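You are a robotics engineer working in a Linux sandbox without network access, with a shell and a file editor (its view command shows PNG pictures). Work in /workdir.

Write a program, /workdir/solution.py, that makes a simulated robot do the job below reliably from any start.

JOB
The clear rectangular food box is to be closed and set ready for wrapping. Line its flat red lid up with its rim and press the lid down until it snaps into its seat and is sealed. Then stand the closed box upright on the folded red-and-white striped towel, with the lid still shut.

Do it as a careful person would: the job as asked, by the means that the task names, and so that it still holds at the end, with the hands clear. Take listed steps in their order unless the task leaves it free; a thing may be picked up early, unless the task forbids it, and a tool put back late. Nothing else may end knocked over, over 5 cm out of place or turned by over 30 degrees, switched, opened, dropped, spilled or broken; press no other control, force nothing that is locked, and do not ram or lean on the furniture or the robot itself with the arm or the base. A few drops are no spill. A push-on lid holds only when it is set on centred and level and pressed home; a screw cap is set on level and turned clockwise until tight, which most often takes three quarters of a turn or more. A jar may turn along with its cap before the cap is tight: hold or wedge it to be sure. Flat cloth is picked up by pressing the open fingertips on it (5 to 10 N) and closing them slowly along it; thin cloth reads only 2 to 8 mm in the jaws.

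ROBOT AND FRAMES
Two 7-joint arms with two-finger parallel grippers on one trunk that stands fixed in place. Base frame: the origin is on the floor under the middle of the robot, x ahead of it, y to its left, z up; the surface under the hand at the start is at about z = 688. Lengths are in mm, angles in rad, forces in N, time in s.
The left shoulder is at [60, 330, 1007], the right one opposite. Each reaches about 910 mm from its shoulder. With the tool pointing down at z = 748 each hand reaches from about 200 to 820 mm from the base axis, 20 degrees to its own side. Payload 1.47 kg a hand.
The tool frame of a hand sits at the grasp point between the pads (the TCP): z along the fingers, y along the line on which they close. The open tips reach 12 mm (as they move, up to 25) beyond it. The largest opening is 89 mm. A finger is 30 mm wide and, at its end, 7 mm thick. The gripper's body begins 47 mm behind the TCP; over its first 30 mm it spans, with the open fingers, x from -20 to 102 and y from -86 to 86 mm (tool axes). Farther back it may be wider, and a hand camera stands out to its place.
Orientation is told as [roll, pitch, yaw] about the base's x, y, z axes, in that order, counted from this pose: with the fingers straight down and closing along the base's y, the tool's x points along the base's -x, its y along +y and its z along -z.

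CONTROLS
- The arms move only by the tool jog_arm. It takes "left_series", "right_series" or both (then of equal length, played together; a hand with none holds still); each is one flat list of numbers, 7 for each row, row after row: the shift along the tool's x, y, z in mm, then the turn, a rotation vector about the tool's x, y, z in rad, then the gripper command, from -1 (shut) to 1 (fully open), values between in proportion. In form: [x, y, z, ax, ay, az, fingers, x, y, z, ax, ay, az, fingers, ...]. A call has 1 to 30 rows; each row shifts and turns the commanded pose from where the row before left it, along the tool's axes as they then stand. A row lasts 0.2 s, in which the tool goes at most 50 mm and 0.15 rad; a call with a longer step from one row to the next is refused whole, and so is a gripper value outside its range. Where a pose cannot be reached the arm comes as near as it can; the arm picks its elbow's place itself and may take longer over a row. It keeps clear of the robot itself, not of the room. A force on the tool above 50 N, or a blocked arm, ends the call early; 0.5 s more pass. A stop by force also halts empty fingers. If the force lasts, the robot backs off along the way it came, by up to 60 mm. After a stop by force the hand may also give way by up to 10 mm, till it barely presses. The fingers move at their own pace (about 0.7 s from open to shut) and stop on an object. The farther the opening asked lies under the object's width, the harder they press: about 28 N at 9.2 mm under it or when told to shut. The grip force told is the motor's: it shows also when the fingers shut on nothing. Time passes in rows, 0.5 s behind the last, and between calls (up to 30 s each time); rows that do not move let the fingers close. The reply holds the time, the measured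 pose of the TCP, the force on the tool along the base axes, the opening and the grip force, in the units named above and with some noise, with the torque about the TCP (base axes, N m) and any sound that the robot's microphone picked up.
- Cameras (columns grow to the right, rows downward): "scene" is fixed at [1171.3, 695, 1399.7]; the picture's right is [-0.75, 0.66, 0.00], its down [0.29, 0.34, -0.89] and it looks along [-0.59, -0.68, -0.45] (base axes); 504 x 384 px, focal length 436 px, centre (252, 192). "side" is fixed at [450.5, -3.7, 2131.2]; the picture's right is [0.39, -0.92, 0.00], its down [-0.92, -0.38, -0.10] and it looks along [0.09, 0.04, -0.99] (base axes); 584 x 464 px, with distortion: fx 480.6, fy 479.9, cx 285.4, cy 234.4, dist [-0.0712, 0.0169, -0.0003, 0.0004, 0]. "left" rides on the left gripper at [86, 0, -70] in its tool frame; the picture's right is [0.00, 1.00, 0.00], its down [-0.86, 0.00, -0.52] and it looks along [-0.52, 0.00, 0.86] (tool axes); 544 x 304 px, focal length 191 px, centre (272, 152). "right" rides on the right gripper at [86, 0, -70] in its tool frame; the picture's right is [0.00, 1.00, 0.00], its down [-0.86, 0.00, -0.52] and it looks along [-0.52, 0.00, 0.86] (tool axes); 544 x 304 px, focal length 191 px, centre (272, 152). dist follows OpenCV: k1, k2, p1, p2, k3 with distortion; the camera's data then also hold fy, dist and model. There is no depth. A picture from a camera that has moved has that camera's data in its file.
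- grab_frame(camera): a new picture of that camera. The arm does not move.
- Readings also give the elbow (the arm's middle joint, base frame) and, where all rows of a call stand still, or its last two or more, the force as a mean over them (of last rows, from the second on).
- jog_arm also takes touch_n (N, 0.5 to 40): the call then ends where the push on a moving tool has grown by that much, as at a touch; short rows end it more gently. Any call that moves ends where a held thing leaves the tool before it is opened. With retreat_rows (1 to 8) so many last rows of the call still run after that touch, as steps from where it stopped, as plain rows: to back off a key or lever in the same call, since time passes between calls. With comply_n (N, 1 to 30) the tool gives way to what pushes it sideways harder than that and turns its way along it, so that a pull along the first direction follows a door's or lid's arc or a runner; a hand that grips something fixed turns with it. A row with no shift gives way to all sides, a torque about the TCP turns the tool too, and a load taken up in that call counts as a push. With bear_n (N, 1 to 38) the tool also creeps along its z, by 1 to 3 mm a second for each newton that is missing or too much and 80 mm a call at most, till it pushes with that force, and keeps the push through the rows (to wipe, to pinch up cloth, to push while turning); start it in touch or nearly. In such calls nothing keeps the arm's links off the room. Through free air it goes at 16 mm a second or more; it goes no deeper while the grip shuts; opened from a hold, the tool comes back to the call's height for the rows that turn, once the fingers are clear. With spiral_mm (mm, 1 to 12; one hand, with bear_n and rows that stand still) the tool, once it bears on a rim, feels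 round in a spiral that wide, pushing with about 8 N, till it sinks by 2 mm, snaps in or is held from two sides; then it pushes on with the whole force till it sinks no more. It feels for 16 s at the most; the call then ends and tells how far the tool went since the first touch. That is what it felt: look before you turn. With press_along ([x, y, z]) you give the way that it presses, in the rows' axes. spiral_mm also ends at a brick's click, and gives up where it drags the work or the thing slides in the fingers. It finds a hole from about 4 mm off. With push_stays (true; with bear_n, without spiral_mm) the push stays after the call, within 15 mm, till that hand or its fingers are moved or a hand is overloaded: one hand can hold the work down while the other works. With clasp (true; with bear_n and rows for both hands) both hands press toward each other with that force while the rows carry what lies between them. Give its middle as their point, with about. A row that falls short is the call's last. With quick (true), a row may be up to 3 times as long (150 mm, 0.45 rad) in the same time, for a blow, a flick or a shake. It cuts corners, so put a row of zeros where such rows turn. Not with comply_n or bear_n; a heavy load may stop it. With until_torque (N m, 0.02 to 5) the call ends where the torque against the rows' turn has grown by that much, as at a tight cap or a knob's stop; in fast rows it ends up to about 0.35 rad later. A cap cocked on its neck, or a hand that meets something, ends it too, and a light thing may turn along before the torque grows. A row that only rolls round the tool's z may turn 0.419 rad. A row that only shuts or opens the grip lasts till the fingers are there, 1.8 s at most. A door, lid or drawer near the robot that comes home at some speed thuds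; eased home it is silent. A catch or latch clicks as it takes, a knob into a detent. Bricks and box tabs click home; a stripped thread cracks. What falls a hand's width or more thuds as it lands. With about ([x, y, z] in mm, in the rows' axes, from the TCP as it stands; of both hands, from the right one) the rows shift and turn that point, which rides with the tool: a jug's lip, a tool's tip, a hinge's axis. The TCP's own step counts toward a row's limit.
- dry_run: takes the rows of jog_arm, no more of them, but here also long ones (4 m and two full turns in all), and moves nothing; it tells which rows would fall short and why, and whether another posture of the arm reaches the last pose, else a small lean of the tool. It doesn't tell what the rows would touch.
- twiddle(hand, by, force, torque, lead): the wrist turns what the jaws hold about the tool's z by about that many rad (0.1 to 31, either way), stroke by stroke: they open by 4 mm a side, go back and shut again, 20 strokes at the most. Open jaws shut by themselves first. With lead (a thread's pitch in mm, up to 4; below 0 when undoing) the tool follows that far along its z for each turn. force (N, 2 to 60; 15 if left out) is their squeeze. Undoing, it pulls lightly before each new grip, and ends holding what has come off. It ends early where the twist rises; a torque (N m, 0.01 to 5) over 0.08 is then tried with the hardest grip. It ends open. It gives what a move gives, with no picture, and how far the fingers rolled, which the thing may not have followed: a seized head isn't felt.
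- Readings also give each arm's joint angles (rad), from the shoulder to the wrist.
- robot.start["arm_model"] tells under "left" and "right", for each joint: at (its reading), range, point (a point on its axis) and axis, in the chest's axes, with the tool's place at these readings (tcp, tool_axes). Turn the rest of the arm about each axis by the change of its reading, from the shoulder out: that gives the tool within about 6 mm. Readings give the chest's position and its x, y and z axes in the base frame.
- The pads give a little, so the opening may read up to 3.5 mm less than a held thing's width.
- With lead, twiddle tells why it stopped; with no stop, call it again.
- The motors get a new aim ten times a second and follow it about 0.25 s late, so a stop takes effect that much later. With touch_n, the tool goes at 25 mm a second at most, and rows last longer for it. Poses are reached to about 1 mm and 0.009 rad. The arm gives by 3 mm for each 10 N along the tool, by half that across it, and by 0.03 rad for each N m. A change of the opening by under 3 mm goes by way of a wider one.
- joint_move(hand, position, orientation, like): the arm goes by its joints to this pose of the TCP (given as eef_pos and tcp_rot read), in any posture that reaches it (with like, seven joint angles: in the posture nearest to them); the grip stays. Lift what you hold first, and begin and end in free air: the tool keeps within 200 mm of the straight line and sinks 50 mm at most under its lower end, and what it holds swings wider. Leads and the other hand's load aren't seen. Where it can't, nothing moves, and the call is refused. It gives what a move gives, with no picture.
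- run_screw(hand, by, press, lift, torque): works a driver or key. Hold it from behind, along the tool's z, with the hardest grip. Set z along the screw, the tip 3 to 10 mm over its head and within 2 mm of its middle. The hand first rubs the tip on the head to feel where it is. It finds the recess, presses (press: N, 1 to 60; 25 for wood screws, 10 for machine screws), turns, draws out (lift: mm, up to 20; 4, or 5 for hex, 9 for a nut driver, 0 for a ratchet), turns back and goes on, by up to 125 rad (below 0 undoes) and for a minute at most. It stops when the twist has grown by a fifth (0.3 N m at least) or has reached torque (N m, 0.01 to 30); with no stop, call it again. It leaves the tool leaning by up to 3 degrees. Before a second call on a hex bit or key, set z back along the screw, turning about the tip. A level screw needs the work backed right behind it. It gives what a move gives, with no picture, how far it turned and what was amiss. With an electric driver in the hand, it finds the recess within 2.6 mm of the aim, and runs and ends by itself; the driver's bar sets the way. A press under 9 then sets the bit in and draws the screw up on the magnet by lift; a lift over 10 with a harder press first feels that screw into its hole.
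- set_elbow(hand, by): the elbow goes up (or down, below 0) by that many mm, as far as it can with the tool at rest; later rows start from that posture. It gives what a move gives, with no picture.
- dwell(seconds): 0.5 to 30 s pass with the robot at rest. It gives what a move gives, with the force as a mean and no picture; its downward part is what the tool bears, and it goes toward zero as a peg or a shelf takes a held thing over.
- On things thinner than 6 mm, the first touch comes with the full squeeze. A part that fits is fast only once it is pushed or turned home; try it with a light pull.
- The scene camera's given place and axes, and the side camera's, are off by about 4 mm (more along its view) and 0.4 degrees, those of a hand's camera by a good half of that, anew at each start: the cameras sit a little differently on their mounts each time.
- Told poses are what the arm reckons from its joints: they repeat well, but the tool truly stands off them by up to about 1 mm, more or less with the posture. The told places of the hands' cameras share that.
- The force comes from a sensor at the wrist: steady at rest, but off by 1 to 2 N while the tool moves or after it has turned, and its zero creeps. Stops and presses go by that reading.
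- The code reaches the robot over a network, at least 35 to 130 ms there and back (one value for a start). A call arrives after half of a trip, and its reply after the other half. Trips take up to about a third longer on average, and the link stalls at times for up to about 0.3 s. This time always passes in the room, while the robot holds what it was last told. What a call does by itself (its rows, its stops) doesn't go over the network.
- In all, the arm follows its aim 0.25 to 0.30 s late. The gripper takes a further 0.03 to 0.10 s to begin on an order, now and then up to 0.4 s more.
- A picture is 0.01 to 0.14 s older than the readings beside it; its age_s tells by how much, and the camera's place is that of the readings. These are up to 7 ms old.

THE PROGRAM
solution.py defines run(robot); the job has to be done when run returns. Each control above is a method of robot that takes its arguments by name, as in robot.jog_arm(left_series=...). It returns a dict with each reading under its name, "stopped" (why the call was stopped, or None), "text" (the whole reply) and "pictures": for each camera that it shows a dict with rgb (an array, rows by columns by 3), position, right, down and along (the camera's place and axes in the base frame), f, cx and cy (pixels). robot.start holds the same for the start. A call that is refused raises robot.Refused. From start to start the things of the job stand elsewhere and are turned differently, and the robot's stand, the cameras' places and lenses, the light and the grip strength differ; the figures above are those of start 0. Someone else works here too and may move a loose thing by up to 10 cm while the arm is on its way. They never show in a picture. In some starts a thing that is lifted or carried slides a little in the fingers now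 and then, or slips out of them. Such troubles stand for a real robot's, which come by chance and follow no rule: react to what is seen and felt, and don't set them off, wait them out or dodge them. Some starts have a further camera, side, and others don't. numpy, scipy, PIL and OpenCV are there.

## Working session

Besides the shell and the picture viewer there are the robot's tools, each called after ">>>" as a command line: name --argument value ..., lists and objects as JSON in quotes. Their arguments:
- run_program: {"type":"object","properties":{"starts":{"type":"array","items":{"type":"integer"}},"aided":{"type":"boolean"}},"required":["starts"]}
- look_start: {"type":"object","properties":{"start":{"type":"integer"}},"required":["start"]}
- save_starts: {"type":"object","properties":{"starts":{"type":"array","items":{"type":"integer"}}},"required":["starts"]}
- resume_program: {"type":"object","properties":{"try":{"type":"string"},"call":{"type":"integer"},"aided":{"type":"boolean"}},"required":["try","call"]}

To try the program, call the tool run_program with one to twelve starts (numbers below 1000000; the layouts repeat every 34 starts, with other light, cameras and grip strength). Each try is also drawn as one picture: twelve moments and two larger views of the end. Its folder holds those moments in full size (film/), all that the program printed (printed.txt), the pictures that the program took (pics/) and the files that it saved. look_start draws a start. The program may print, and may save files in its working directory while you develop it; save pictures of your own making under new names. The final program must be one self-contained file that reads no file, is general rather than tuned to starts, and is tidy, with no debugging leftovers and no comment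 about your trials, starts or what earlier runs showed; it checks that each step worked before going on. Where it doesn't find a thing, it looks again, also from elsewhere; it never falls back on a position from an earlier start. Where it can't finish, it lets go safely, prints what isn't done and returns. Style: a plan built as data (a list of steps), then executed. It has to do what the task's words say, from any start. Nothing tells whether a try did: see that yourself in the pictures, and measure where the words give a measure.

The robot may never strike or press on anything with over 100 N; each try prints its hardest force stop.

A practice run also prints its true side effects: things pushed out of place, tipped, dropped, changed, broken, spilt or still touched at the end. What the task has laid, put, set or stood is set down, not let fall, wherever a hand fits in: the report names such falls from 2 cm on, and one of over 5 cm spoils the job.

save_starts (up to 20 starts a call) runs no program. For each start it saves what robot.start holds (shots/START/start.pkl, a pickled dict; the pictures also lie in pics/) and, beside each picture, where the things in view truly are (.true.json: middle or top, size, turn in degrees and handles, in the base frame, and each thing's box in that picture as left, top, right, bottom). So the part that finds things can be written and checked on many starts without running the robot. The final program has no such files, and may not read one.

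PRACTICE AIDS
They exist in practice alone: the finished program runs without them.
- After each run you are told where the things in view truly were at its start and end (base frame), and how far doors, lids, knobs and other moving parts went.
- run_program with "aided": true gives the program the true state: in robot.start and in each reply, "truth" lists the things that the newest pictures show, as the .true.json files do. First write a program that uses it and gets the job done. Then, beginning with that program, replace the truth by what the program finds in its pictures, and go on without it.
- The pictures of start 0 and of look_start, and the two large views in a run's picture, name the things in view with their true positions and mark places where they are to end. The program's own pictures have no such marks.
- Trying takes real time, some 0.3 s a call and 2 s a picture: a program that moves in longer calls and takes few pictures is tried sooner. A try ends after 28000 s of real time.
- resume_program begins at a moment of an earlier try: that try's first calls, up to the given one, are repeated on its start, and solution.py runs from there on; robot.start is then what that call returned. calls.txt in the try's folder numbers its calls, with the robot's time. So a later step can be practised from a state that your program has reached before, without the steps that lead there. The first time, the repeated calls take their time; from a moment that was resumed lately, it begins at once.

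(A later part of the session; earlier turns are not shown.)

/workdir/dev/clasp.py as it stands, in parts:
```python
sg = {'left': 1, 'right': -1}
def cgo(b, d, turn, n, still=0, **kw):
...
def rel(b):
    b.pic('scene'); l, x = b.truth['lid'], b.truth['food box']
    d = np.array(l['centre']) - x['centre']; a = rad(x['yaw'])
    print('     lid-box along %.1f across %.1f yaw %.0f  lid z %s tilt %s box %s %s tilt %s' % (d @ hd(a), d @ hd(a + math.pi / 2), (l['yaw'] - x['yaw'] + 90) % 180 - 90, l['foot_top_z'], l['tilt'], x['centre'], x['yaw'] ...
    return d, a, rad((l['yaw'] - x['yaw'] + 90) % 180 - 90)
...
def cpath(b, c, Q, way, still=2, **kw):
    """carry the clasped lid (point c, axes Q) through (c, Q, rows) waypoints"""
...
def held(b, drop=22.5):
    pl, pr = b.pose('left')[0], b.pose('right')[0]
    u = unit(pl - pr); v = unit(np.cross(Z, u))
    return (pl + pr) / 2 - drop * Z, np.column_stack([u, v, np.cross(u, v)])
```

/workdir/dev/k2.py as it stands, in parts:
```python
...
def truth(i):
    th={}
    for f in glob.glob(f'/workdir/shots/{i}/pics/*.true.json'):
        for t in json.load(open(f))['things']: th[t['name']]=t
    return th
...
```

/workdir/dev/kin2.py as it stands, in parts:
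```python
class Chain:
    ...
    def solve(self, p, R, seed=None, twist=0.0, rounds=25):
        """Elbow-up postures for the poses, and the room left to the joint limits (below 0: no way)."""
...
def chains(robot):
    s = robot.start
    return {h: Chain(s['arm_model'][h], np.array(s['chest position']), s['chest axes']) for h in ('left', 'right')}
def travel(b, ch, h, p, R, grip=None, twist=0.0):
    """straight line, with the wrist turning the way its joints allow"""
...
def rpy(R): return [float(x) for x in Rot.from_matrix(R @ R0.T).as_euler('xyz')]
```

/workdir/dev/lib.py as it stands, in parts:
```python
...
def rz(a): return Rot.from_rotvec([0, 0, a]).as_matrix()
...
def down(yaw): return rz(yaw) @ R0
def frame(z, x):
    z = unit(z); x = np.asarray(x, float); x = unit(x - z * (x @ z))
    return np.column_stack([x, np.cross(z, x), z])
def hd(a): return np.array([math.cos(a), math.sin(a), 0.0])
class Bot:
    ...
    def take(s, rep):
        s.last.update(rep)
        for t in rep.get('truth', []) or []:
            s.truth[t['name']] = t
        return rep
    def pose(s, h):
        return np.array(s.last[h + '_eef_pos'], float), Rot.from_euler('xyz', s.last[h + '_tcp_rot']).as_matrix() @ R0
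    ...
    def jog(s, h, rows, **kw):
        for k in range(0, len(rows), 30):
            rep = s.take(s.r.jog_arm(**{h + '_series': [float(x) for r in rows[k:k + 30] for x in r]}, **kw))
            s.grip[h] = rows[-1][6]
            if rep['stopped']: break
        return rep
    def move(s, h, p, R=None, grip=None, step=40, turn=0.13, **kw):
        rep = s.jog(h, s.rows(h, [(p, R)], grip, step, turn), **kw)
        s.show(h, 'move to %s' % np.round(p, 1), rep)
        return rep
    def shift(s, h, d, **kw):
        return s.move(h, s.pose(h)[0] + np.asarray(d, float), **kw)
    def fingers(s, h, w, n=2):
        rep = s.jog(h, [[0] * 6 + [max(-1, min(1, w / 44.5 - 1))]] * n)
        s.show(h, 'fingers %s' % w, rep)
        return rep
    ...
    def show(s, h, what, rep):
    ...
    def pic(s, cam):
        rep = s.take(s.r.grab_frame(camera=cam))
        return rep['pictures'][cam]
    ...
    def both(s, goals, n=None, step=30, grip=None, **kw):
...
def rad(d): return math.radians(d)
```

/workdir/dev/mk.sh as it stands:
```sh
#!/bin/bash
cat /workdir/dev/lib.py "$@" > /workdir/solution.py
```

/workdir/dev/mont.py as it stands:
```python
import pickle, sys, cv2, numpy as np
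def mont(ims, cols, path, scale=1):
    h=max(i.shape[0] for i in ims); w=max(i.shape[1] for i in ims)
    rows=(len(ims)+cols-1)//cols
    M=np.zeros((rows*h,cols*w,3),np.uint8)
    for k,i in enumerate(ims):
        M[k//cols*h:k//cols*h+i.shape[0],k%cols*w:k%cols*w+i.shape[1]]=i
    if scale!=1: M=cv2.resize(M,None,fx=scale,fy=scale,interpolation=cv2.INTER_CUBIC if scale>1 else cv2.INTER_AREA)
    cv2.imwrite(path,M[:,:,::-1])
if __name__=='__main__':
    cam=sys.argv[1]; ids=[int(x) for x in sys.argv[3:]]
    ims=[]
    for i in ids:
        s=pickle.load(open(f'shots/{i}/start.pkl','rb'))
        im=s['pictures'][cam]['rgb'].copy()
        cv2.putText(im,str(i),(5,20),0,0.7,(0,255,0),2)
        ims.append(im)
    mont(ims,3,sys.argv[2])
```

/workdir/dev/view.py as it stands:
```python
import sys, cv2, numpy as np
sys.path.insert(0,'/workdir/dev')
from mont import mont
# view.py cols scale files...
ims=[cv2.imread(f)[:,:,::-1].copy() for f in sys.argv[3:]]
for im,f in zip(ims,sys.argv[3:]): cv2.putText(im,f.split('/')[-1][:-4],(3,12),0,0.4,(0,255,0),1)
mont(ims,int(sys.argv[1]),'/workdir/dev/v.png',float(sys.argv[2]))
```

```bash
cd /workdir; cat > dev/e14.py <<'EOF'
def run(robot):
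    b = Bot(robot); b.quiet = True
    cgo(b, 0 * Z, 0, 6, bear_n=10, clasp=True)
    for du, dv, dy in ((0, 0, 0), (3, 3, 0), (-3, -3, 0), (3, -3, 2), (-3, 3, -2), (0, 0, 4)):
        print('== offset', du, dv, dy)
        rel(b); x = b.truth['food box']; a = rad(x['yaw'] + dy) + math.pi
        B = rz(a); top = np.array(x['centre']) + du * B[:, 0] + dv * B[:, 1]; top[2] = 971
        def at(u, v, z, pitch, roll, n):
            return top + B @ [u, v, z], B @ Rot.from_euler('xy', [-rad(roll), rad(pitch)]).as_matrix(), n
        c, Q = held(b)
        c, Q = cpath(b, c, Q, [at(5, 0, 22, 3.5, 0, 3)])
        c, Q = held(b)
        c, Q = cpath(b, c, Q, [at(5, 0, 22, 3.5, 0, 1), at(5, 0, 9, 3.5, 0, 4), at(-4, 0, 9, 3.5, 0, 5), at(-8, 0, 5, 0, 0, 6)]); rel(b)
        c, Q = cpath(b, c, Q, [at(-8, 5, 5, 0, 0, 2), at(-8, 5, 0.5, 0, 6, 4), at(-9, -6, 0.5, 0, 6, 6), at(-11, -10, -5, 0, 0, 8), at(-11, -10, -8, 0, 0, 3)]); rel(b)
        c, Q = cpath(b, c, Q, [at(-11, -10, 22, 0, 0, 5)])
EOF
dev/mk.sh dev/kin2.py dev/clasp.py dev/e14.py
```

```text
(no output)
```

>>> resume_program --try "013_start1" --call 31 --aided true

```text
start 1: the program ran to its end; ended at 137 s after 43 calls; force stops 0; side effects: food box/cap is still touched; picture: runs/017_start1/film.png
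truly, at the start (base frame, mm): food box middle [739.0, -186.0, 940.0], turned -30.0 degrees; folded tea towel middle [755.0, 133.0, 918.0], turned 100.0 degrees; lid middle [516.0, -21.0, 928.0], turned -135.0 degrees
truly, at the end (base frame, mm): food box middle [644.0, -208.0, 940.0], turned -67.0 degrees; folded tea towel middle [755.0, 133.0, 918.0], turned 100.0 degrees; lid middle [652.0, -215.0, 1007.0], turned -57.0 degrees; sink stopper middle [873.0, -378.0, 938.0], turned -135.0 degrees; tumbler middle [849.0, -49.0, 956.0], turned -135.0 degrees; steel scourer middle [904.0, -539.0, 1010.0]; sponge caddy middle [915.0, -528.0, 954.0], turned -135.0 degrees; steel scourer middle [883.0, -560.0, 970.0]; blue scouring pad middle [901.0, -538.0, 925.0]; drip tray middle [913.0, -526.0, 920.0], turned -135.0 degrees; mug middle [929.0, 26.0, 965.0], turned 165.0 degrees; cereal bowl middle [1025.0, -92.0, 944.0], turned -135.0 degrees; tall cut glass middle [531.0, -616.0, 785.0], turned -123.0 degrees
 202.8 F [-4.5, 9.3, 0.1] [4.5, -9.1, 0.8]  82.4 []
  cpath z 999.4 996.8 gap 202.5 F [-4.8, 9.5, 1.0] [4.5, -9.4, 0.2]  86.6 []
     lid-box along 1.2 across 2.7 yaw 0  lid z [974.0, 996.0] tilt 2 box [592.0, -202.0, 940.0] -66.0 tilt 0
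  cpath z 986.1 985.0 gap 202.9 F [-4.7, 9.2, 1.4] [4.2, -9.0, 0.5]  92.4 []
     lid-box along 0.9 across -0.4 yaw 0  lid z [962.0, 983.0] tilt 2 box [606.0, -200.0, 940.0] -66.0 tilt 0
  cpath z 1015.7 1015.1 gap 202.5 F [-4.4, 8.7, 0.9] [4.3, -8.7, 0.1]  94.6 []
== offset 3 -3 2
     lid-box along 1.3 across 0.5 yaw 0  lid z [992.0, 1012.0] tilt 1 box [605.0, -200.0, 940.0] -66.0 tilt 0
  cpath z 1009.2 1021.1 gap 202.7 F [-5.1, 9.6, 0.4] [4.8, -9.6, 0.8]  96.4 []
  cpath z 998.5 998.9 gap 202.7 F [-4.7, 9.0, 0.9] [4.5, -8.8, 0.1]  100.7 []
     lid-box along 1.3 across 2.7 yaw 1  lid z [975.0, 995.0] tilt 1 box [608.0, -205.0, 940.0] -65.0 tilt 0
  cpath z 986.3 985.4 gap 202.8 F [-5.0, 9.3, 1.4] [4.7, -9.3, 0.3]  106.5 []
     lid-box along 0.0 across 0.0 yaw 0  lid z [962.0, 983.0] tilt 2 box [621.0, -203.0, 940.0] -64.0 tilt 0
  cpath z 1016.9 1015.5 gap 203.0 F [-4.8, 9.1, 1.1] [4.5, -9.0, 0.0]  108.7 []
== offset -3 3 -2
     lid-box along -0.9 across 0.4 yaw 0  lid z [992.0, 1013.0] tilt 2 box [621.0, -203.0, 940.0] -64.0 tilt 0
  cpath z 1009.1 1021.7 gap 203.0 F [-4.6, 9.4, 0.4] [4.3, -9.3, 0.5]  110.5 []
  cpath z 1001.5 999.4 gap 202.8 F [-4.5, 9.0, 4.4] [3.5, -8.1, 0.0]  114.8 []
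     lid-box along 2.3 across -2.2 yaw -2  lid z [977.0, 997.0] tilt 1 box [625.0, -212.0, 940.0] -64.0 tilt 0
  cpath z 994.0 989.4 gap 203.1 F [-4.7, 8.6, 9.2] [3.7, -9.4, 5.0]  120.6 []
     lid-box along 3.0 across -7.2 yaw -3  lid z [968.0, 999.0] tilt 4 box [638.0, -209.0, 940.0] -62.0 tilt 0
  cpath z 1015.5 1015.5 gap 203.1 F [-4.0, 8.8, 1.0] [3.8, -8.8, -0.1]  122.8 []
== offset 0 0 4
     lid-box along 3.0 across -7.2 yaw -3  lid z [995.0, 1020.0] tilt 2 box [638.0, -209.0, 940.0] -62.0 tilt 0
  cpath z 1008.1 1022.2 gap 202.8 F [-6.1, 9.5, 0.1] [5.6, -9.7, 0.8]  124.6 []
  cpath z 999.8 998.0 gap 202.8 F [-5.5, 8.5, 1.0] [5.3, -8.5, 0.1]  128.9 []
     lid-box along 9.8 across -0.7 yaw 5  lid z [978.0, 1004.0] tilt 3 box [638.0, -209.0, 940.0] -62.0 tilt 0
  cpath z 994.0 988.2 gap 203.0 F [-5.1, 7.9, 8.4] [5.7, -8.6, 4.1]  134.7 []
     lid-box along 10.0 across 5.5 yaw 10  lid z [967.0, 999.0] tilt 5 box [643.0, -208.0, 940.0] -67.0 tilt 0
  cpath z 1016.8 1014.1 gap 202.3 F [-6.0, 8.8, 1.1] [5.7, -9.0, -0.2]  136.9 []
```

```bash
cd /workdir; head -32 runs/017_start1/printed.txt | cut -c1-200
```

```text
  cgo [0. 0. 0.] 0 mid [ 571.45 -180.9  1013.45] gap 203.1 yaw 113.8 F [-4.3, 9.0, 0.6] [4.3, -8.9, 0.1]  52.4 []
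== offset 0 0 0
     lid-box along 4.3 across 4.7 yaw 0  lid z [990.0, 1010.0] tilt 1 box [565.0, -179.0, 940.0] -66.0 tilt 0
  cpath z 1009.0 1022.9 gap 202.4 F [-4.9, 10.0, -0.2] [4.7, -10.0, 1.0]  54.2 []
  cpath z 998.8 998.2 gap 202.5 F [-4.4, 8.7, 0.6] [4.0, -8.3, 0.1]  58.5 []
     lid-box along 0.9 across -0.4 yaw 0  lid z [975.0, 995.0] tilt 1 box [569.0, -187.0, 940.0] -65.0 tilt 0
  cpath z 986.0 985.4 gap 202.9 F [-4.4, 9.3, 1.0] [4.4, -8.9, 0.3]  64.3 []
     lid-box along 0.0 across 0.0 yaw 1  lid z [962.0, 982.0] tilt 1 box [579.0, -186.0, 940.0] -66.0 tilt 0
  cpath z 1016.2 1015.2 gap 202.9 F [-4.2, 8.6, 0.6] [4.1, -8.2, -0.1]  66.5 []
== offset 3 3 0
     lid-box along 0.9 across -0.4 yaw 1  lid z [992.0, 1013.0] tilt 1 box [579.0, -186.0, 940.0] -66.0 tilt 0
  cpath z 1008.5 1022.3 gap 202.6 F [-4.6, 9.5, 0.0] [4.5, -9.3, 0.8]  68.3 []
  cpath z 998.0 997.4 gap 203.0 F [-4.7, 9.4, 0.8] [4.3, -9.0, -0.1]  72.6 []
     lid-box along 0.6 across -3.6 yaw 0  lid z [974.0, 994.0] tilt 2 box [581.0, -191.0, 940.0] -66.0 tilt 0
  cpath z 985.3 985.8 gap 202.8 F [-4.4, 9.2, 1.1] [4.3, -9.3, 0.7]  78.4 []
     lid-box along 0.0 across 0.0 yaw 0  lid z [962.0, 981.0] tilt 1 box [588.0, -192.0, 940.0] -66.0 tilt 0
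  cpath z 1016.2 1014.1 gap 202.7 F [-4.4, 8.6, 0.8] [4.0, -8.7, 0.1]  80.6 []
== offset -3 -3 0
     lid-box along 0.0 across 0.0 yaw 0  lid z [991.0, 1013.0] tilt 2 box [588.0, -192.0, 940.0] -66.0 tilt 0
  cpath z 1008.7 1022.7 gap 202.8 F [-4.5, 9.3, 0.1] [4.5, -9.1, 0.8]  82.4 []
  cpath z 999.4 996.8 gap 202.5 F [-4.8, 9.5, 1.0] [4.5, -9.4, 0.2]  86.6 []
     lid-box along 1.2 across 2.7 yaw 0  lid z [974.0, 996.0] tilt 2 box [592.0, -202.0, 940.0] -66.0 tilt 0
  cpath z 986.1 985.0 gap 202.9 F [-4.7, 9.2, 1.4] [4.2, -9.0, 0.5]  92.4 []
     lid-box along 0.9 across -0.4 yaw 0  lid z [962.0, 983.0] tilt 2 box [606.0, -200.0, 940.0] -66.0 tilt 0
  cpath z 1015.7 1015.1 gap 202.5 F [-4.4, 8.7, 0.9] [4.3, -8.7, 0.1]  94.6 []
== offset 3 -3 2
     lid-box along 1.3 across 0.5 yaw 0  lid z [992.0, 1012.0] tilt 1 box [605.0, -200.0, 940.0] -66.0 tilt 0
  cpath z 1009.2 1021.1 gap 202.7 F [-5.1, 9.6, 0.4] [4.8, -9.6, 0.8]  96.4 []
  cpath z 998.5 998.9 gap 202.7 F [-4.7, 9.0, 0.9] [4.5, -8.8, 0.1]  100.7 []
     lid-box along 1.3 across 2.7 yaw 1  lid z [975.0, 995.0] tilt 1 box [608.0, -205.0, 940.0] -65.0 tilt 0
  cpath z 986.3 985.4 gap 202.8 F [-5.0, 9.3, 1.4] [4.7, -9.3, 0.3]  106.5 []
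     lid-box along 0.0 across 0.0 yaw 0  lid z [962.0, 983.0] tilt 2 box [621.0, -203.0, 940.0] -64.0 tilt 0
```

```bash
cd /workdir; cat > dev/e15.py <<'EOF'
def run(robot):
    b = Bot(robot); ch = chains(robot)
    c, Q = held(b); u = Q[:, 0]
    b.both({h: (b.pose(h)[0] + sg[h] * 12 * u, None) for h in sg}, step=4); rel(b)
    b.both({h: (b.pose(h)[0] + sg[h] * 10 * u + 60 * Z, None) for h in sg}); rel(b)
    b.pic('left'); b.pic('right')
    c = np.array(b.truth['lid']['centre'])
    travel(b, ch, 'left', np.array([400, 200, 1200.]), b.pose('left')[1])
    R = down(rad(b.truth['lid']['yaw'] + 270))
    travel(b, ch, 'right', np.array([c[0], c[1], 1030.]), R)
    b.move('right', [c[0], c[1], 1004], R)
    b.move('right', [c[0], c[1], 995], R, step=1, touch_n=2)
    for f in (5, 10, 15, 20, 30):
        rep = b.jog('right', [[0, 0, 0, 0, 0, 0, -1]] * 8, bear_n=f); b.show('right', 'bear %d' % f, rep); rel(b)
    b.shift('right', [0, 0, 60]); rel(b)
    b.pic('right')
EOF
dev/mk.sh dev/kin2.py dev/clasp.py dev/e15.py; sed -n 36,39p runs/017_start1/calls.txt
```

```text
36 58.6 s grab_frame
37 64.3 s jog_arm
38 64.4 s grab_frame
39 66.5 s jog_arm
```

>>> resume_program --try "017_start1" --call 38 --aided true

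```text
start 1: the program ran to its end; ended at 90 s after 23 calls; force stops 0; side effects: none; picture: runs/018_start1/film.png
truly, at the start (base frame, mm): food box middle [739.0, -186.0, 940.0], turned -30.0 degrees; folded tea towel middle [755.0, 133.0, 918.0], turned 100.0 degrees; lid middle [516.0, -21.0, 928.0], turned -135.0 degrees
truly, at the end (base frame, mm): food box middle [580.0, -184.0, 940.0], turned -65.0 degrees; folded tea towel middle [755.0, 133.0, 918.0], turned 100.0 degrees; lid middle [580.0, -184.0, 969.0], turned -65.0 degrees; tumbler middle [849.0, -49.0, 956.0], turned -135.0 degrees; sink stopper middle [873.0, -378.0, 938.0], turned -135.0 degrees; mug middle [929.0, 26.0, 965.0], turned 165.0 degrees
both -> [628.3, -292.5, 1043.4] [-0.23, 0.012, -2.717] F [0.2, 0.2, 0.0] T [-0.03, 0.0, 0.0] w 0.0 22.3  t 67.3
     lid-box along 0.0 across 0.0 yaw 1  lid z [962.0, 979.0] tilt 0 box [578.0, -185.0, 940.0] -65.0 tilt 0
left travel -> [399.7, 200.3, 1199.8] [0.206, -0.01, -2.709] F [-0.3, 0.4, 0.5] T [-0.02, -0.04, 0.01] w 0.0 22.7  t 70.8
   travel left [ 400.  200. 1200.] plan [ 0.25 -0.41  0.    1.8   0.17  1.62  0.69] [0.9] got [0.433, -0.414, -0.126, 1.808, 0.106, 1.609, 0.759] err 0.5
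right travel -> [577.7, -184.9, 1031.1] [-0.005, -0.005, -2.686] F [0.2, 0.1, 0.2] T [-0.01, 0.01, -0.01] w 0.0 23.3  t 73.9
   travel right [ 578. -185. 1030.] plan [ 0.27  0.2   0.    1.61 -0.    1.33 -0.18] [1.09] got [0.483, 0.215, -0.243, 1.597, 0.056, 1.344, -0.222] err 1.1
right move to [ 578. -185. 1004.] -> [578.5, -184.4, 1004.1] [0.002, -0.002, -2.686] F [0.1, 0.0, 0.4] T [0.0, 0.0, -0.01] w 0.0 22.9  t 74.7
right move to [ 578. -185.  995.] -> [577.8, -184.9, 999.1] [-0.002, 0.005, -2.686] F [0.0, -0.1, 0.1] T [0.01, 0.02, 0.01] w 0.0 21.7 STOP t 76.8
right bear 5 -> [578.7, -185.0, 998.8] [-0.001, 0.007, -2.688] F [-0.9, -0.4, 5.3] T [-0.03, 0.08, -0.01] w 0.0 21.8  t 79.1
     lid-box along -0.5 across 1.3 yaw 0  lid z [962.0, 979.0] tilt 0 box [578.0, -185.0, 940.0] -65.0 tilt 0
right bear 10 -> [578.9, -185.1, 998.4] [0.0, 0.012, -2.686] F [-1.3, -0.5, 10.3] T [-0.07, 0.1, 0.0] w 0.0 21.8  t 81.5
     lid-box along 0.4 across 0.9 yaw 0  lid z [961.0, 979.0] tilt 0 box [578.0, -185.0, 940.0] -65.0 tilt 0
right bear 15 -> [579.1, -184.8, 997.5] [0.0, 0.014, -2.686] F [-2.6, -1.1, 14.7] T [-0.11, 0.22, 0.01] w 0.0 22.0  t 83.9
      | heard: snap
     lid-box along 0.0 across 0.0 yaw 0  lid z [961.0, 978.0] tilt 0 box [579.0, -184.0, 940.0] -65.0 tilt 0
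right bear 20 -> [579.6, -184.6, 997.5] [0.0, 0.014, -2.686] F [-4.6, -1.6, 19.3] T [-0.13, 0.28, 0.0] w 0.0 22.4  t 86.3
     lid-box along 0.0 across 0.0 yaw 0  lid z [961.0, 978.0] tilt 0 box [580.0, -184.0, 940.0] -65.0 tilt 0
right bear 30 -> [580.3, -184.5, 997.4] [0.0, 0.019, -2.686] F [-6.3, -1.6, 29.8] T [-0.19, 0.51, -0.01] w 0.0 22.3  t 88.7
     lid-box along 0.0 across 0.0 yaw 0  lid z [961.0, 978.0] tilt 0 box [580.0, -184.0, 940.0] -65.0 tilt 0
right move to [ 580.3 -184.5 1057.4] -> [578.4, -184.5, 1034.8] [0.0, 0.005, -2.695] F [0.1, 0.0, -0.4] T [0.02, 0.02, 0.0] w 0.0 22.8  t 89.9
     lid-box along 0.0 across 0.0 yaw 0  lid z [961.0, 978.0] tilt 0 box [580.0, -184.0, 940.0] -65.0 tilt 0
```

```bash
cd /workdir; cat > dev/e16.py <<'EOF'
def run(robot):
    b = Bot(robot); ch = chains(robot); h = 'left'
    b.pic('scene')
    travel(b, ch, 'right', np.array([350, -400, 1220.]), down(rad(180)))
    x = b.truth['food box']; c = np.array(x['centre']); a = rad(x['yaw'])
    def end(a, al):
        return frame(hd(a) * math.cos(rad(al)) - Z * math.sin(rad(al)), Z)
    p = np.array([680, -50, 1080.]); R = end(rad(-60), 25)
    q, room = ch[h].solve(p, R); print(q, room)
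    rep = b.take(robot.joint_move(hand=h, position=[float(v) for v in p], orientation=rpy(R), like=[float(v) for v in q[0]])); b.show(h, 'joint_move', rep); print(b.last['left_joint angles'])
    b.fingers(h, 89)
    for al in (25, 20, 15, 10, 5):
        R = end(rad(-60), al)
        b.quiet = True
        b.move(h, [680, -50, 975], R)
        b.quiet = False
        b.move(h, [680, -50, 915], R, step=3, touch_n=3); print('  pitch', al, b.last['left_joint angles'])
        if al in (20, 10): b.pic('scene'); b.pic('side'); b.pic('left')
        b.quiet = True
        b.shift(h, [0, 0, 40])
EOF
dev/mk.sh dev/kin2.py dev/clasp.py dev/e16.py; tail -1 runs/018_start1/calls.txt
```

```text
61 90.2 s grab_frame
```

>>> resume_program --try "018_start1" --call 61 --aided true

```text
start 1: the program ran to its end; ended at 128 s after 25 calls; force stops 0; side effects: none; picture: runs/019_start1/film.png
truly, at the start (base frame, mm): food box middle [739.0, -186.0, 940.0], turned -30.0 degrees; folded tea towel middle [755.0, 133.0, 918.0], turned 100.0 degrees; lid middle [516.0, -21.0, 928.0], turned -135.0 degrees
truly, at the end (base frame, mm): food box middle [580.0, -184.0, 940.0], turned -65.0 degrees; folded tea towel middle [755.0, 133.0, 918.0], turned 100.0 degrees; lid middle [580.0, -184.0, 969.0], turned -65.0 degrees; tumbler middle [849.0, -49.0, 956.0], turned -135.0 degrees; mug middle [929.0, 26.0, 965.0], turned 165.0 degrees; cereal bowl middle [1025.0, -92.0, 944.0], turned -135.0 degrees; sink stopper middle [873.0, -378.0, 938.0], turned -135.0 degrees; dish brush middle [1011.0, -261.0, 930.0], turned -129.0 degrees; measuring jug middle [1068.0, 113.0, 982.0], turned -175.0 degrees; spray head middle [264.0, -825.0, 1159.0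], slid to -0.0 (shut 0.0, open 70.0)
truly, parts that move: spray head slides from 0 (shut) to 70 (open) mm: -0 at the start, -0 to -0 on the way, -0 at the end
right travel -> [351.0, -400.7, 1220.1] [0.002, 0.0, -3.137] F [-0.1, 0.1, -0.4] T [0.0, -0.02, 0.0] w 0.0 22.7  t 93.4
   travel right [ 350. -400. 1220.] plan [-0.24 -0.46  0.    1.73  0.    1.87 -0.24] [0.97] got [0.269, -0.492, -0.305, 1.728, -0.152, 1.881, -0.054] err 1.2
[[ 0.47  0.37  0.    1.63  1.42  0.52 -1.67]] [1.07]
left joint_move -> [680.4, -50.0, 1079.9] [0.003, 1.136, 2.1] F [0.0, -0.8, 1.5] T [0.24, 0.09, 0.05] w 0.0 22.3  t 97.0
[0.443, 0.372, 0.035, 1.625, 1.419, 0.511, -1.67]
left fingers 89 -> [680.2, -50.2, 1080.2] [0.002, 1.136, 2.098] F [0.2, -0.8, 1.4] T [0.22, 0.1, 0.02] w 88.8 0.0  t 98.7
left move to [680 -50 915] -> [680.0, -49.6, 929.0] [-0.012, 1.133, 2.077] F [-0.1, -0.1, 0.6] T [0.0, 0.01, 0.02] w 88.8 0.1 STOP t 104.3
  pitch 25 [0.382, 0.574, 0.108, 1.67, 1.813, 0.506, -2.182]
left move to [680 -50 915] -> [680.0, -49.9, 933.0] [0.002, 1.215, 2.095] F [0.0, 0.1, 0.2] T [0.01, 0.01, -0.01] w 88.8 0.2 STOP t 111.7
  pitch 20 [0.351, 0.572, 0.122, 1.691, 1.948, 0.569, -2.311]
left move to [680 -50 915] -> [680.2, -50.0, 942.3] [-0.002, 1.313, 2.098] F [-0.1, -0.2, 0.5] T [0.04, 0.03, 0.04] w 88.8 0.0 STOP t 117.1
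  pitch 15 [0.325, 0.567, 0.131, 1.719, 2.08, 0.654, -2.44]
left move to [680 -50 915] -> [680.0, -50.2, 949.8] [-0.014, 1.393, 2.079] F [0.0, 0.3, 0.3] T [0.02, 0.02, -0.03] w 88.8 0.0 STOP t 122.5
  pitch 10 [0.3, 0.569, 0.136, 1.742, 2.147, 0.747, -2.513]
left move to [680 -50 915] -> [679.8, -50.6, 957.9] [0.023, 1.485, 2.123] F [0.0, -0.2, 0.5] T [0.04, 0.02, 0.01] w 88.8 0.3 STOP t 126.9
  pitch 5 [0.279, 0.574, 0.143, 1.766, 2.232, 0.841, -2.592]
```

```bash
cd /workdir; ls runs/019_start1/pics/*.png; python dev/view.py 3 1.0 $(ls runs/019_start1/pics/*.png | tail -6)
```

```text
runs/019_start1/pics/080_right.png
runs/019_start1/pics/081_scene.png
runs/019_start1/pics/093_scene.png
runs/019_start1/pics/094_side.png
runs/019_start1/pics/095_left.png
runs/019_start1/pics/103_scene.png
runs/019_start1/pics/104_side.png
runs/019_start1/pics/105_left.png
```

View /workdir/dev/v.png

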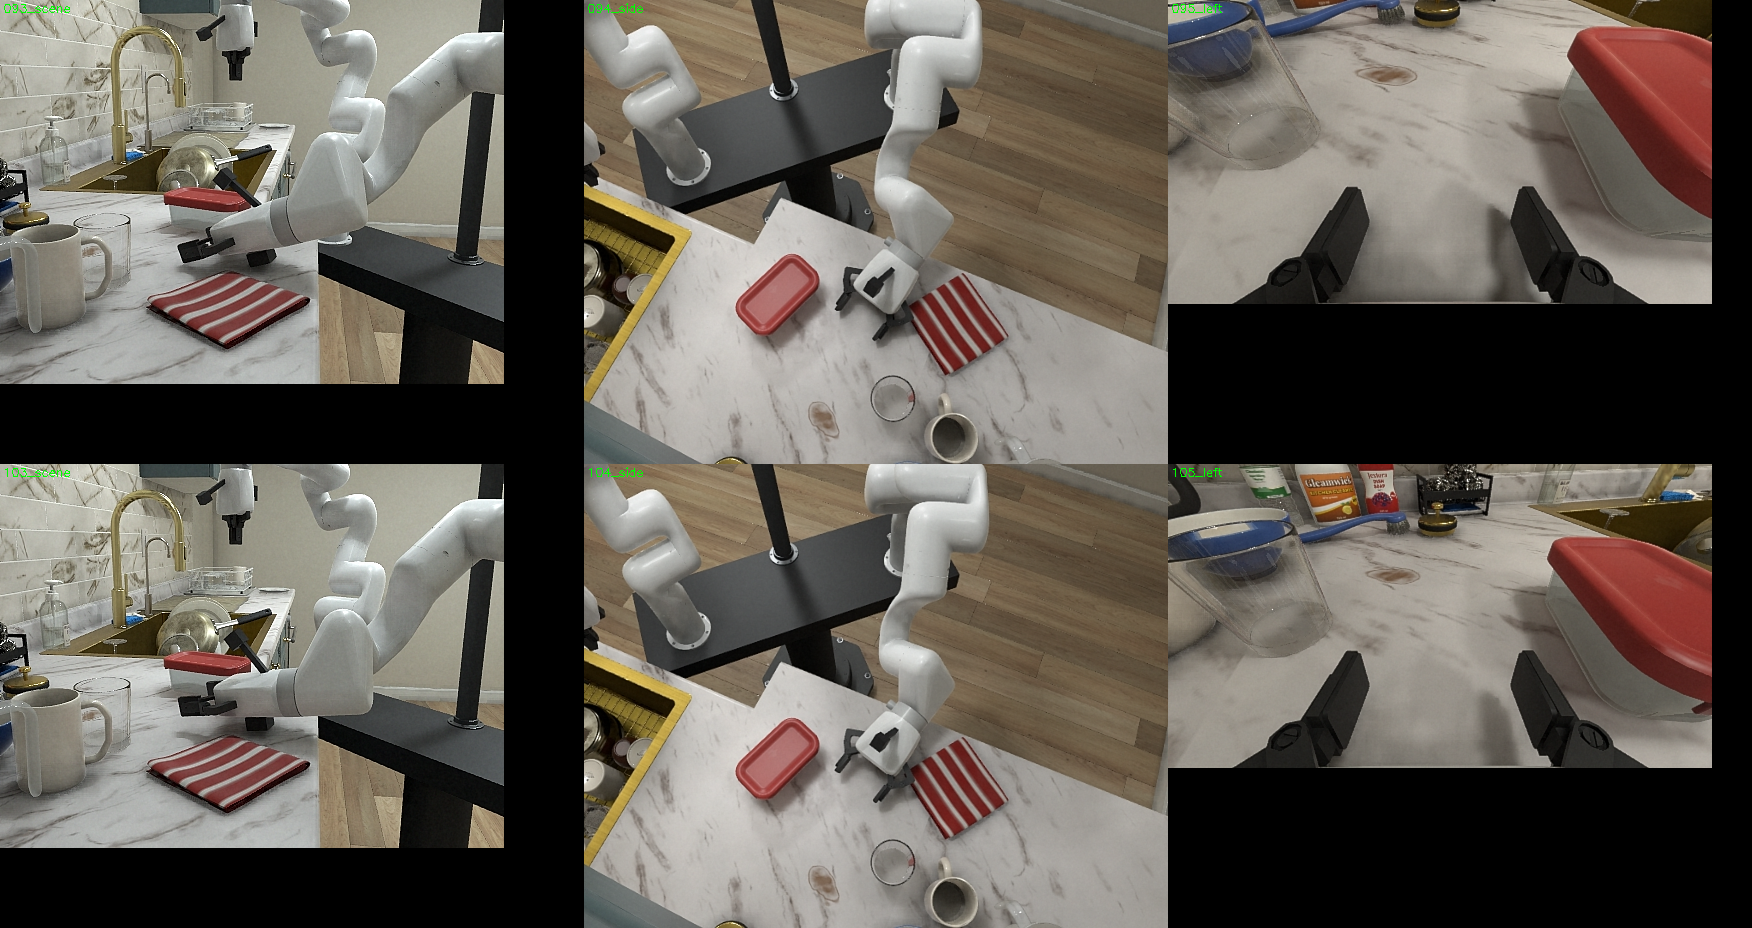

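```bash
cd /workdir; cat > dev/e17.py <<'EOF'
def run(robot):
    b = Bot(robot); ch = chains(robot); h = 'left'
    b.pic('scene')
    travel(b, ch, 'right', np.array([350, -400, 1220.]), down(rad(180)))
    x = b.truth['food box']; c = np.array(x['centre']); a = rad(x['yaw']); al = 23
    def end(c, a, back, z):
        p = c - back * hd(a); p[2] = z
        return p, frame(hd(a) * math.cos(rad(al)) - Z * math.sin(rad(al)), Z)
    p, R = end(c, a, 140, 1060)
    q, room = ch[h].solve(p, R); print(q, room)
    rep = b.take(robot.joint_move(hand=h, position=[float(v) for v in p], orientation=rpy(R), like=[float(v) for v in q[0]])); b.show(h, 'joint_move', rep); print(b.last['left_joint angles'])
    b.move(h, *end(c, a, 130, 950), grip=1); b.pic(h)
    b.move(h, *end(c, a, 110, 933.5), step=10, touch_n=3); b.pic(h)
    b.move(h, *end(c, a, 57, 933.5), step=5, touch_n=3); b.pic(h); rel(b)
    b.fingers(h, 0); b.pic(h); rel(b)
    b.move(h, *end(c, a, 57, 960), step=10); b.pic(h); rel(b)
    t = np.array(b.truth['folded tea towel']['centre'])
    m = np.array([530, -40, 0.]); a2 = rad(-36)
    b.move(h, *end(m, a, 57, 960), step=25); rel(b); print(b.last['left_joint angles'])
    b.move(h, *end(t, a2, 57, 960), step=25); b.pic(h); rel(b); print(b.last['left_joint angles'])
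    b.move(h, *end(t, a2, 57, 944), step=1.5, touch_n=2); rel(b)
    b.fingers(h, 89); rel(b)
    b.move(h, *end(t, a2, 130, 956), step=12); b.pic(h); rel(b)
    b.move(h, *end(t, a2, 200, 1080)); b.pic(h); rel(b); b.pic('side')
EOF
dev/mk.sh dev/kin2.py dev/clasp.py dev/e17.py
```

```text
(no output)
```

>>> resume_program --try "018_start1" --call 61 --aided true

```text
start 1: the program ran to its end; ended at 121 s after 32 calls; force stops 0; side effects: none; picture: runs/020_start1/film.png
truly, at the start (base frame, mm): food box middle [739.0, -186.0, 940.0], turned -30.0 degrees; folded tea towel middle [755.0, 133.0, 918.0], turned 100.0 degrees; lid middle [516.0, -21.0, 928.0], turned -135.0 degrees
truly, at the end (base frame, mm): food box middle [755.0, 132.0, 957.0], turned -36.0 degrees; folded tea towel middle [755.0, 133.0, 918.0], turned 100.0 degrees; lid middle [755.0, 132.0, 986.0], turned -36.0 degrees; tumbler middle [849.0, -49.0, 956.0], turned -135.0 degrees; mug middle [929.0, 26.0, 965.0], turned 165.0 degrees; spray head middle [264.0, -825.0, 1159.0], slid to -0.0 (shut 0.0, open 70.0)
truly, parts that move: wide unit top drawer slides from 0 (shut) to 420 (open) mm: 0 at the start, 0 to 0 on the way, 0 at the end; spray head slides from 0 (shut) to 70 (open) mm: -0 at the start, -0 to -0 on the way, -0 at the end
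03] w 88.8 0.1  t 98.9
left move to [533.5 -84.3 933.5] -> [533.4, -84.2, 932.7] [-0.005, 1.166, 1.997] F [0.1, 0.1, 0.0] T [-0.01, 0.01, -0.01] w 88.8 0.2  t 100.8
left move to [ 555.9 -132.3  933.5] -> [556.0, -132.1, 934.6] [-0.005, 1.166, 2.005] F [0.0, 0.0, 0.0] T [0.0, 0.0, 0.0] w 88.8 0.0  t 103.8
     lid-box along 0.0 across 0.0 yaw 0  lid z [961.0, 978.0] tilt 0 box [580.0, -184.0, 940.0] -65.0 tilt 0
left fingers 0 -> [556.0, -131.7, 934.6] [-0.005, 1.166, 2.007] F [0.1, -0.1, 0.1] T [0.02, 0.0, -0.01] w 78.3 27.5  t 105.5
     lid-box along 0.0 across 0.0 yaw 0  lid z [961.0, 978.0] tilt 0 box [581.0, -184.0, 940.0] -65.0 tilt 0
left move to [ 555.9 -132.3  960. ] -> [555.3, -132.5, 959.7] [0.007, 1.171, 2.009] F [0.0, 0.0, -1.2] T [0.04, 0.01, -0.01] w 78.3 27.9  t 107.0
     lid-box along 0.0 across 0.0 yaw 0  lid z [986.0, 1004.0] tilt 0 box [580.0, -185.0, 966.0] -65.0 tilt 0
left move to [505.9  11.7 960. ] -> [506.0, 11.7, 959.8] [-0.002, 1.173, 2.007] F [0.3, -0.2, -1.0] T [0.08, 0.04, 0.0] w 78.3 27.6  t 109.3
     lid-box along -1.3 across -0.5 yaw 0  lid z [986.0, 1004.0] tilt 0 box [531.0, -41.0, 966.0] -65.0 tilt 0
[0.515, 0.005, -0.056, 2.372, 1.984, 0.677, -2.382]
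left move to [708.9 166.5 960. ] -> [709.5, 167.3, 959.4] [-0.009, 1.168, 2.506] F [-0.2, 0.0, -0.7] T [0.07, 0.07, 0.02] w 78.3 28.0  t 112.3
     lid-box along 0.0 across 0.0 yaw 0  lid z [986.0, 1003.0] tilt 0 box [756.0, 133.0, 966.0] -36.0 tilt 0
[0.361, 0.34, -0.194, 1.941, 2.122, 0.52, -2.313]
left move to [708.9 166.5 944. ] -> [708.2, 166.2, 950.9] [-0.005, 1.171, 2.509] F [0.1, -0.1, 0.8] T [0.03, 0.06, -0.01] w 78.3 27.5 STOP t 115.2
     lid-box along 0.0 across 0.0 yaw 0  lid z [977.0, 995.0] tilt 0 box [755.0, 132.0, 957.0] -36.0 tilt 0
left fingers 89 -> [708.2, 166.2, 950.9] [-0.005, 1.171, 2.509] F [0.2, 0.1, 0.1] T [0.0, 0.02, -0.03] w 88.8 0.0  t 116.5
     lid-box along 0.0 across 0.0 yaw 0  lid z [978.0, 994.0] tilt 0 box [755.0, 132.0, 957.0] -36.0 tilt 0
left move to [649.8 209.4 956. ] -> [649.6, 209.4, 955.7] [0.016, 1.171, 2.531] F [0.1, -0.1, 0.1] T [0.01, 0.01, -0.01] w 88.8 0.0  t 118.8
     lid-box along 0.0 across 0.0 yaw 0  lid z [978.0, 994.0] tilt 0 box [755.0, 132.0, 957.0] -36.0 tilt 0
left move to [ 593.2  250.6 1080. ] -> [593.4, 250.2, 1079.7] [-0.003, 1.169, 2.512] F [0.2, -0.1, 0.4] T [0.03, 0.06, -0.02] w 88.8 0.1  t 120.5
     lid-box along 0.0 across 0.0 yaw 0  lid z [978.0, 994.0] tilt 0 box [755.0, 132.0, 957.0] -36.0 tilt 0
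```

```bash
cd /workdir; python dev/view.py 3 1.0 $(ls runs/020_start1/pics/*left.png runs/020_start1/pics/*side.png | sort | tail -9)
```

```text
(no output)
```

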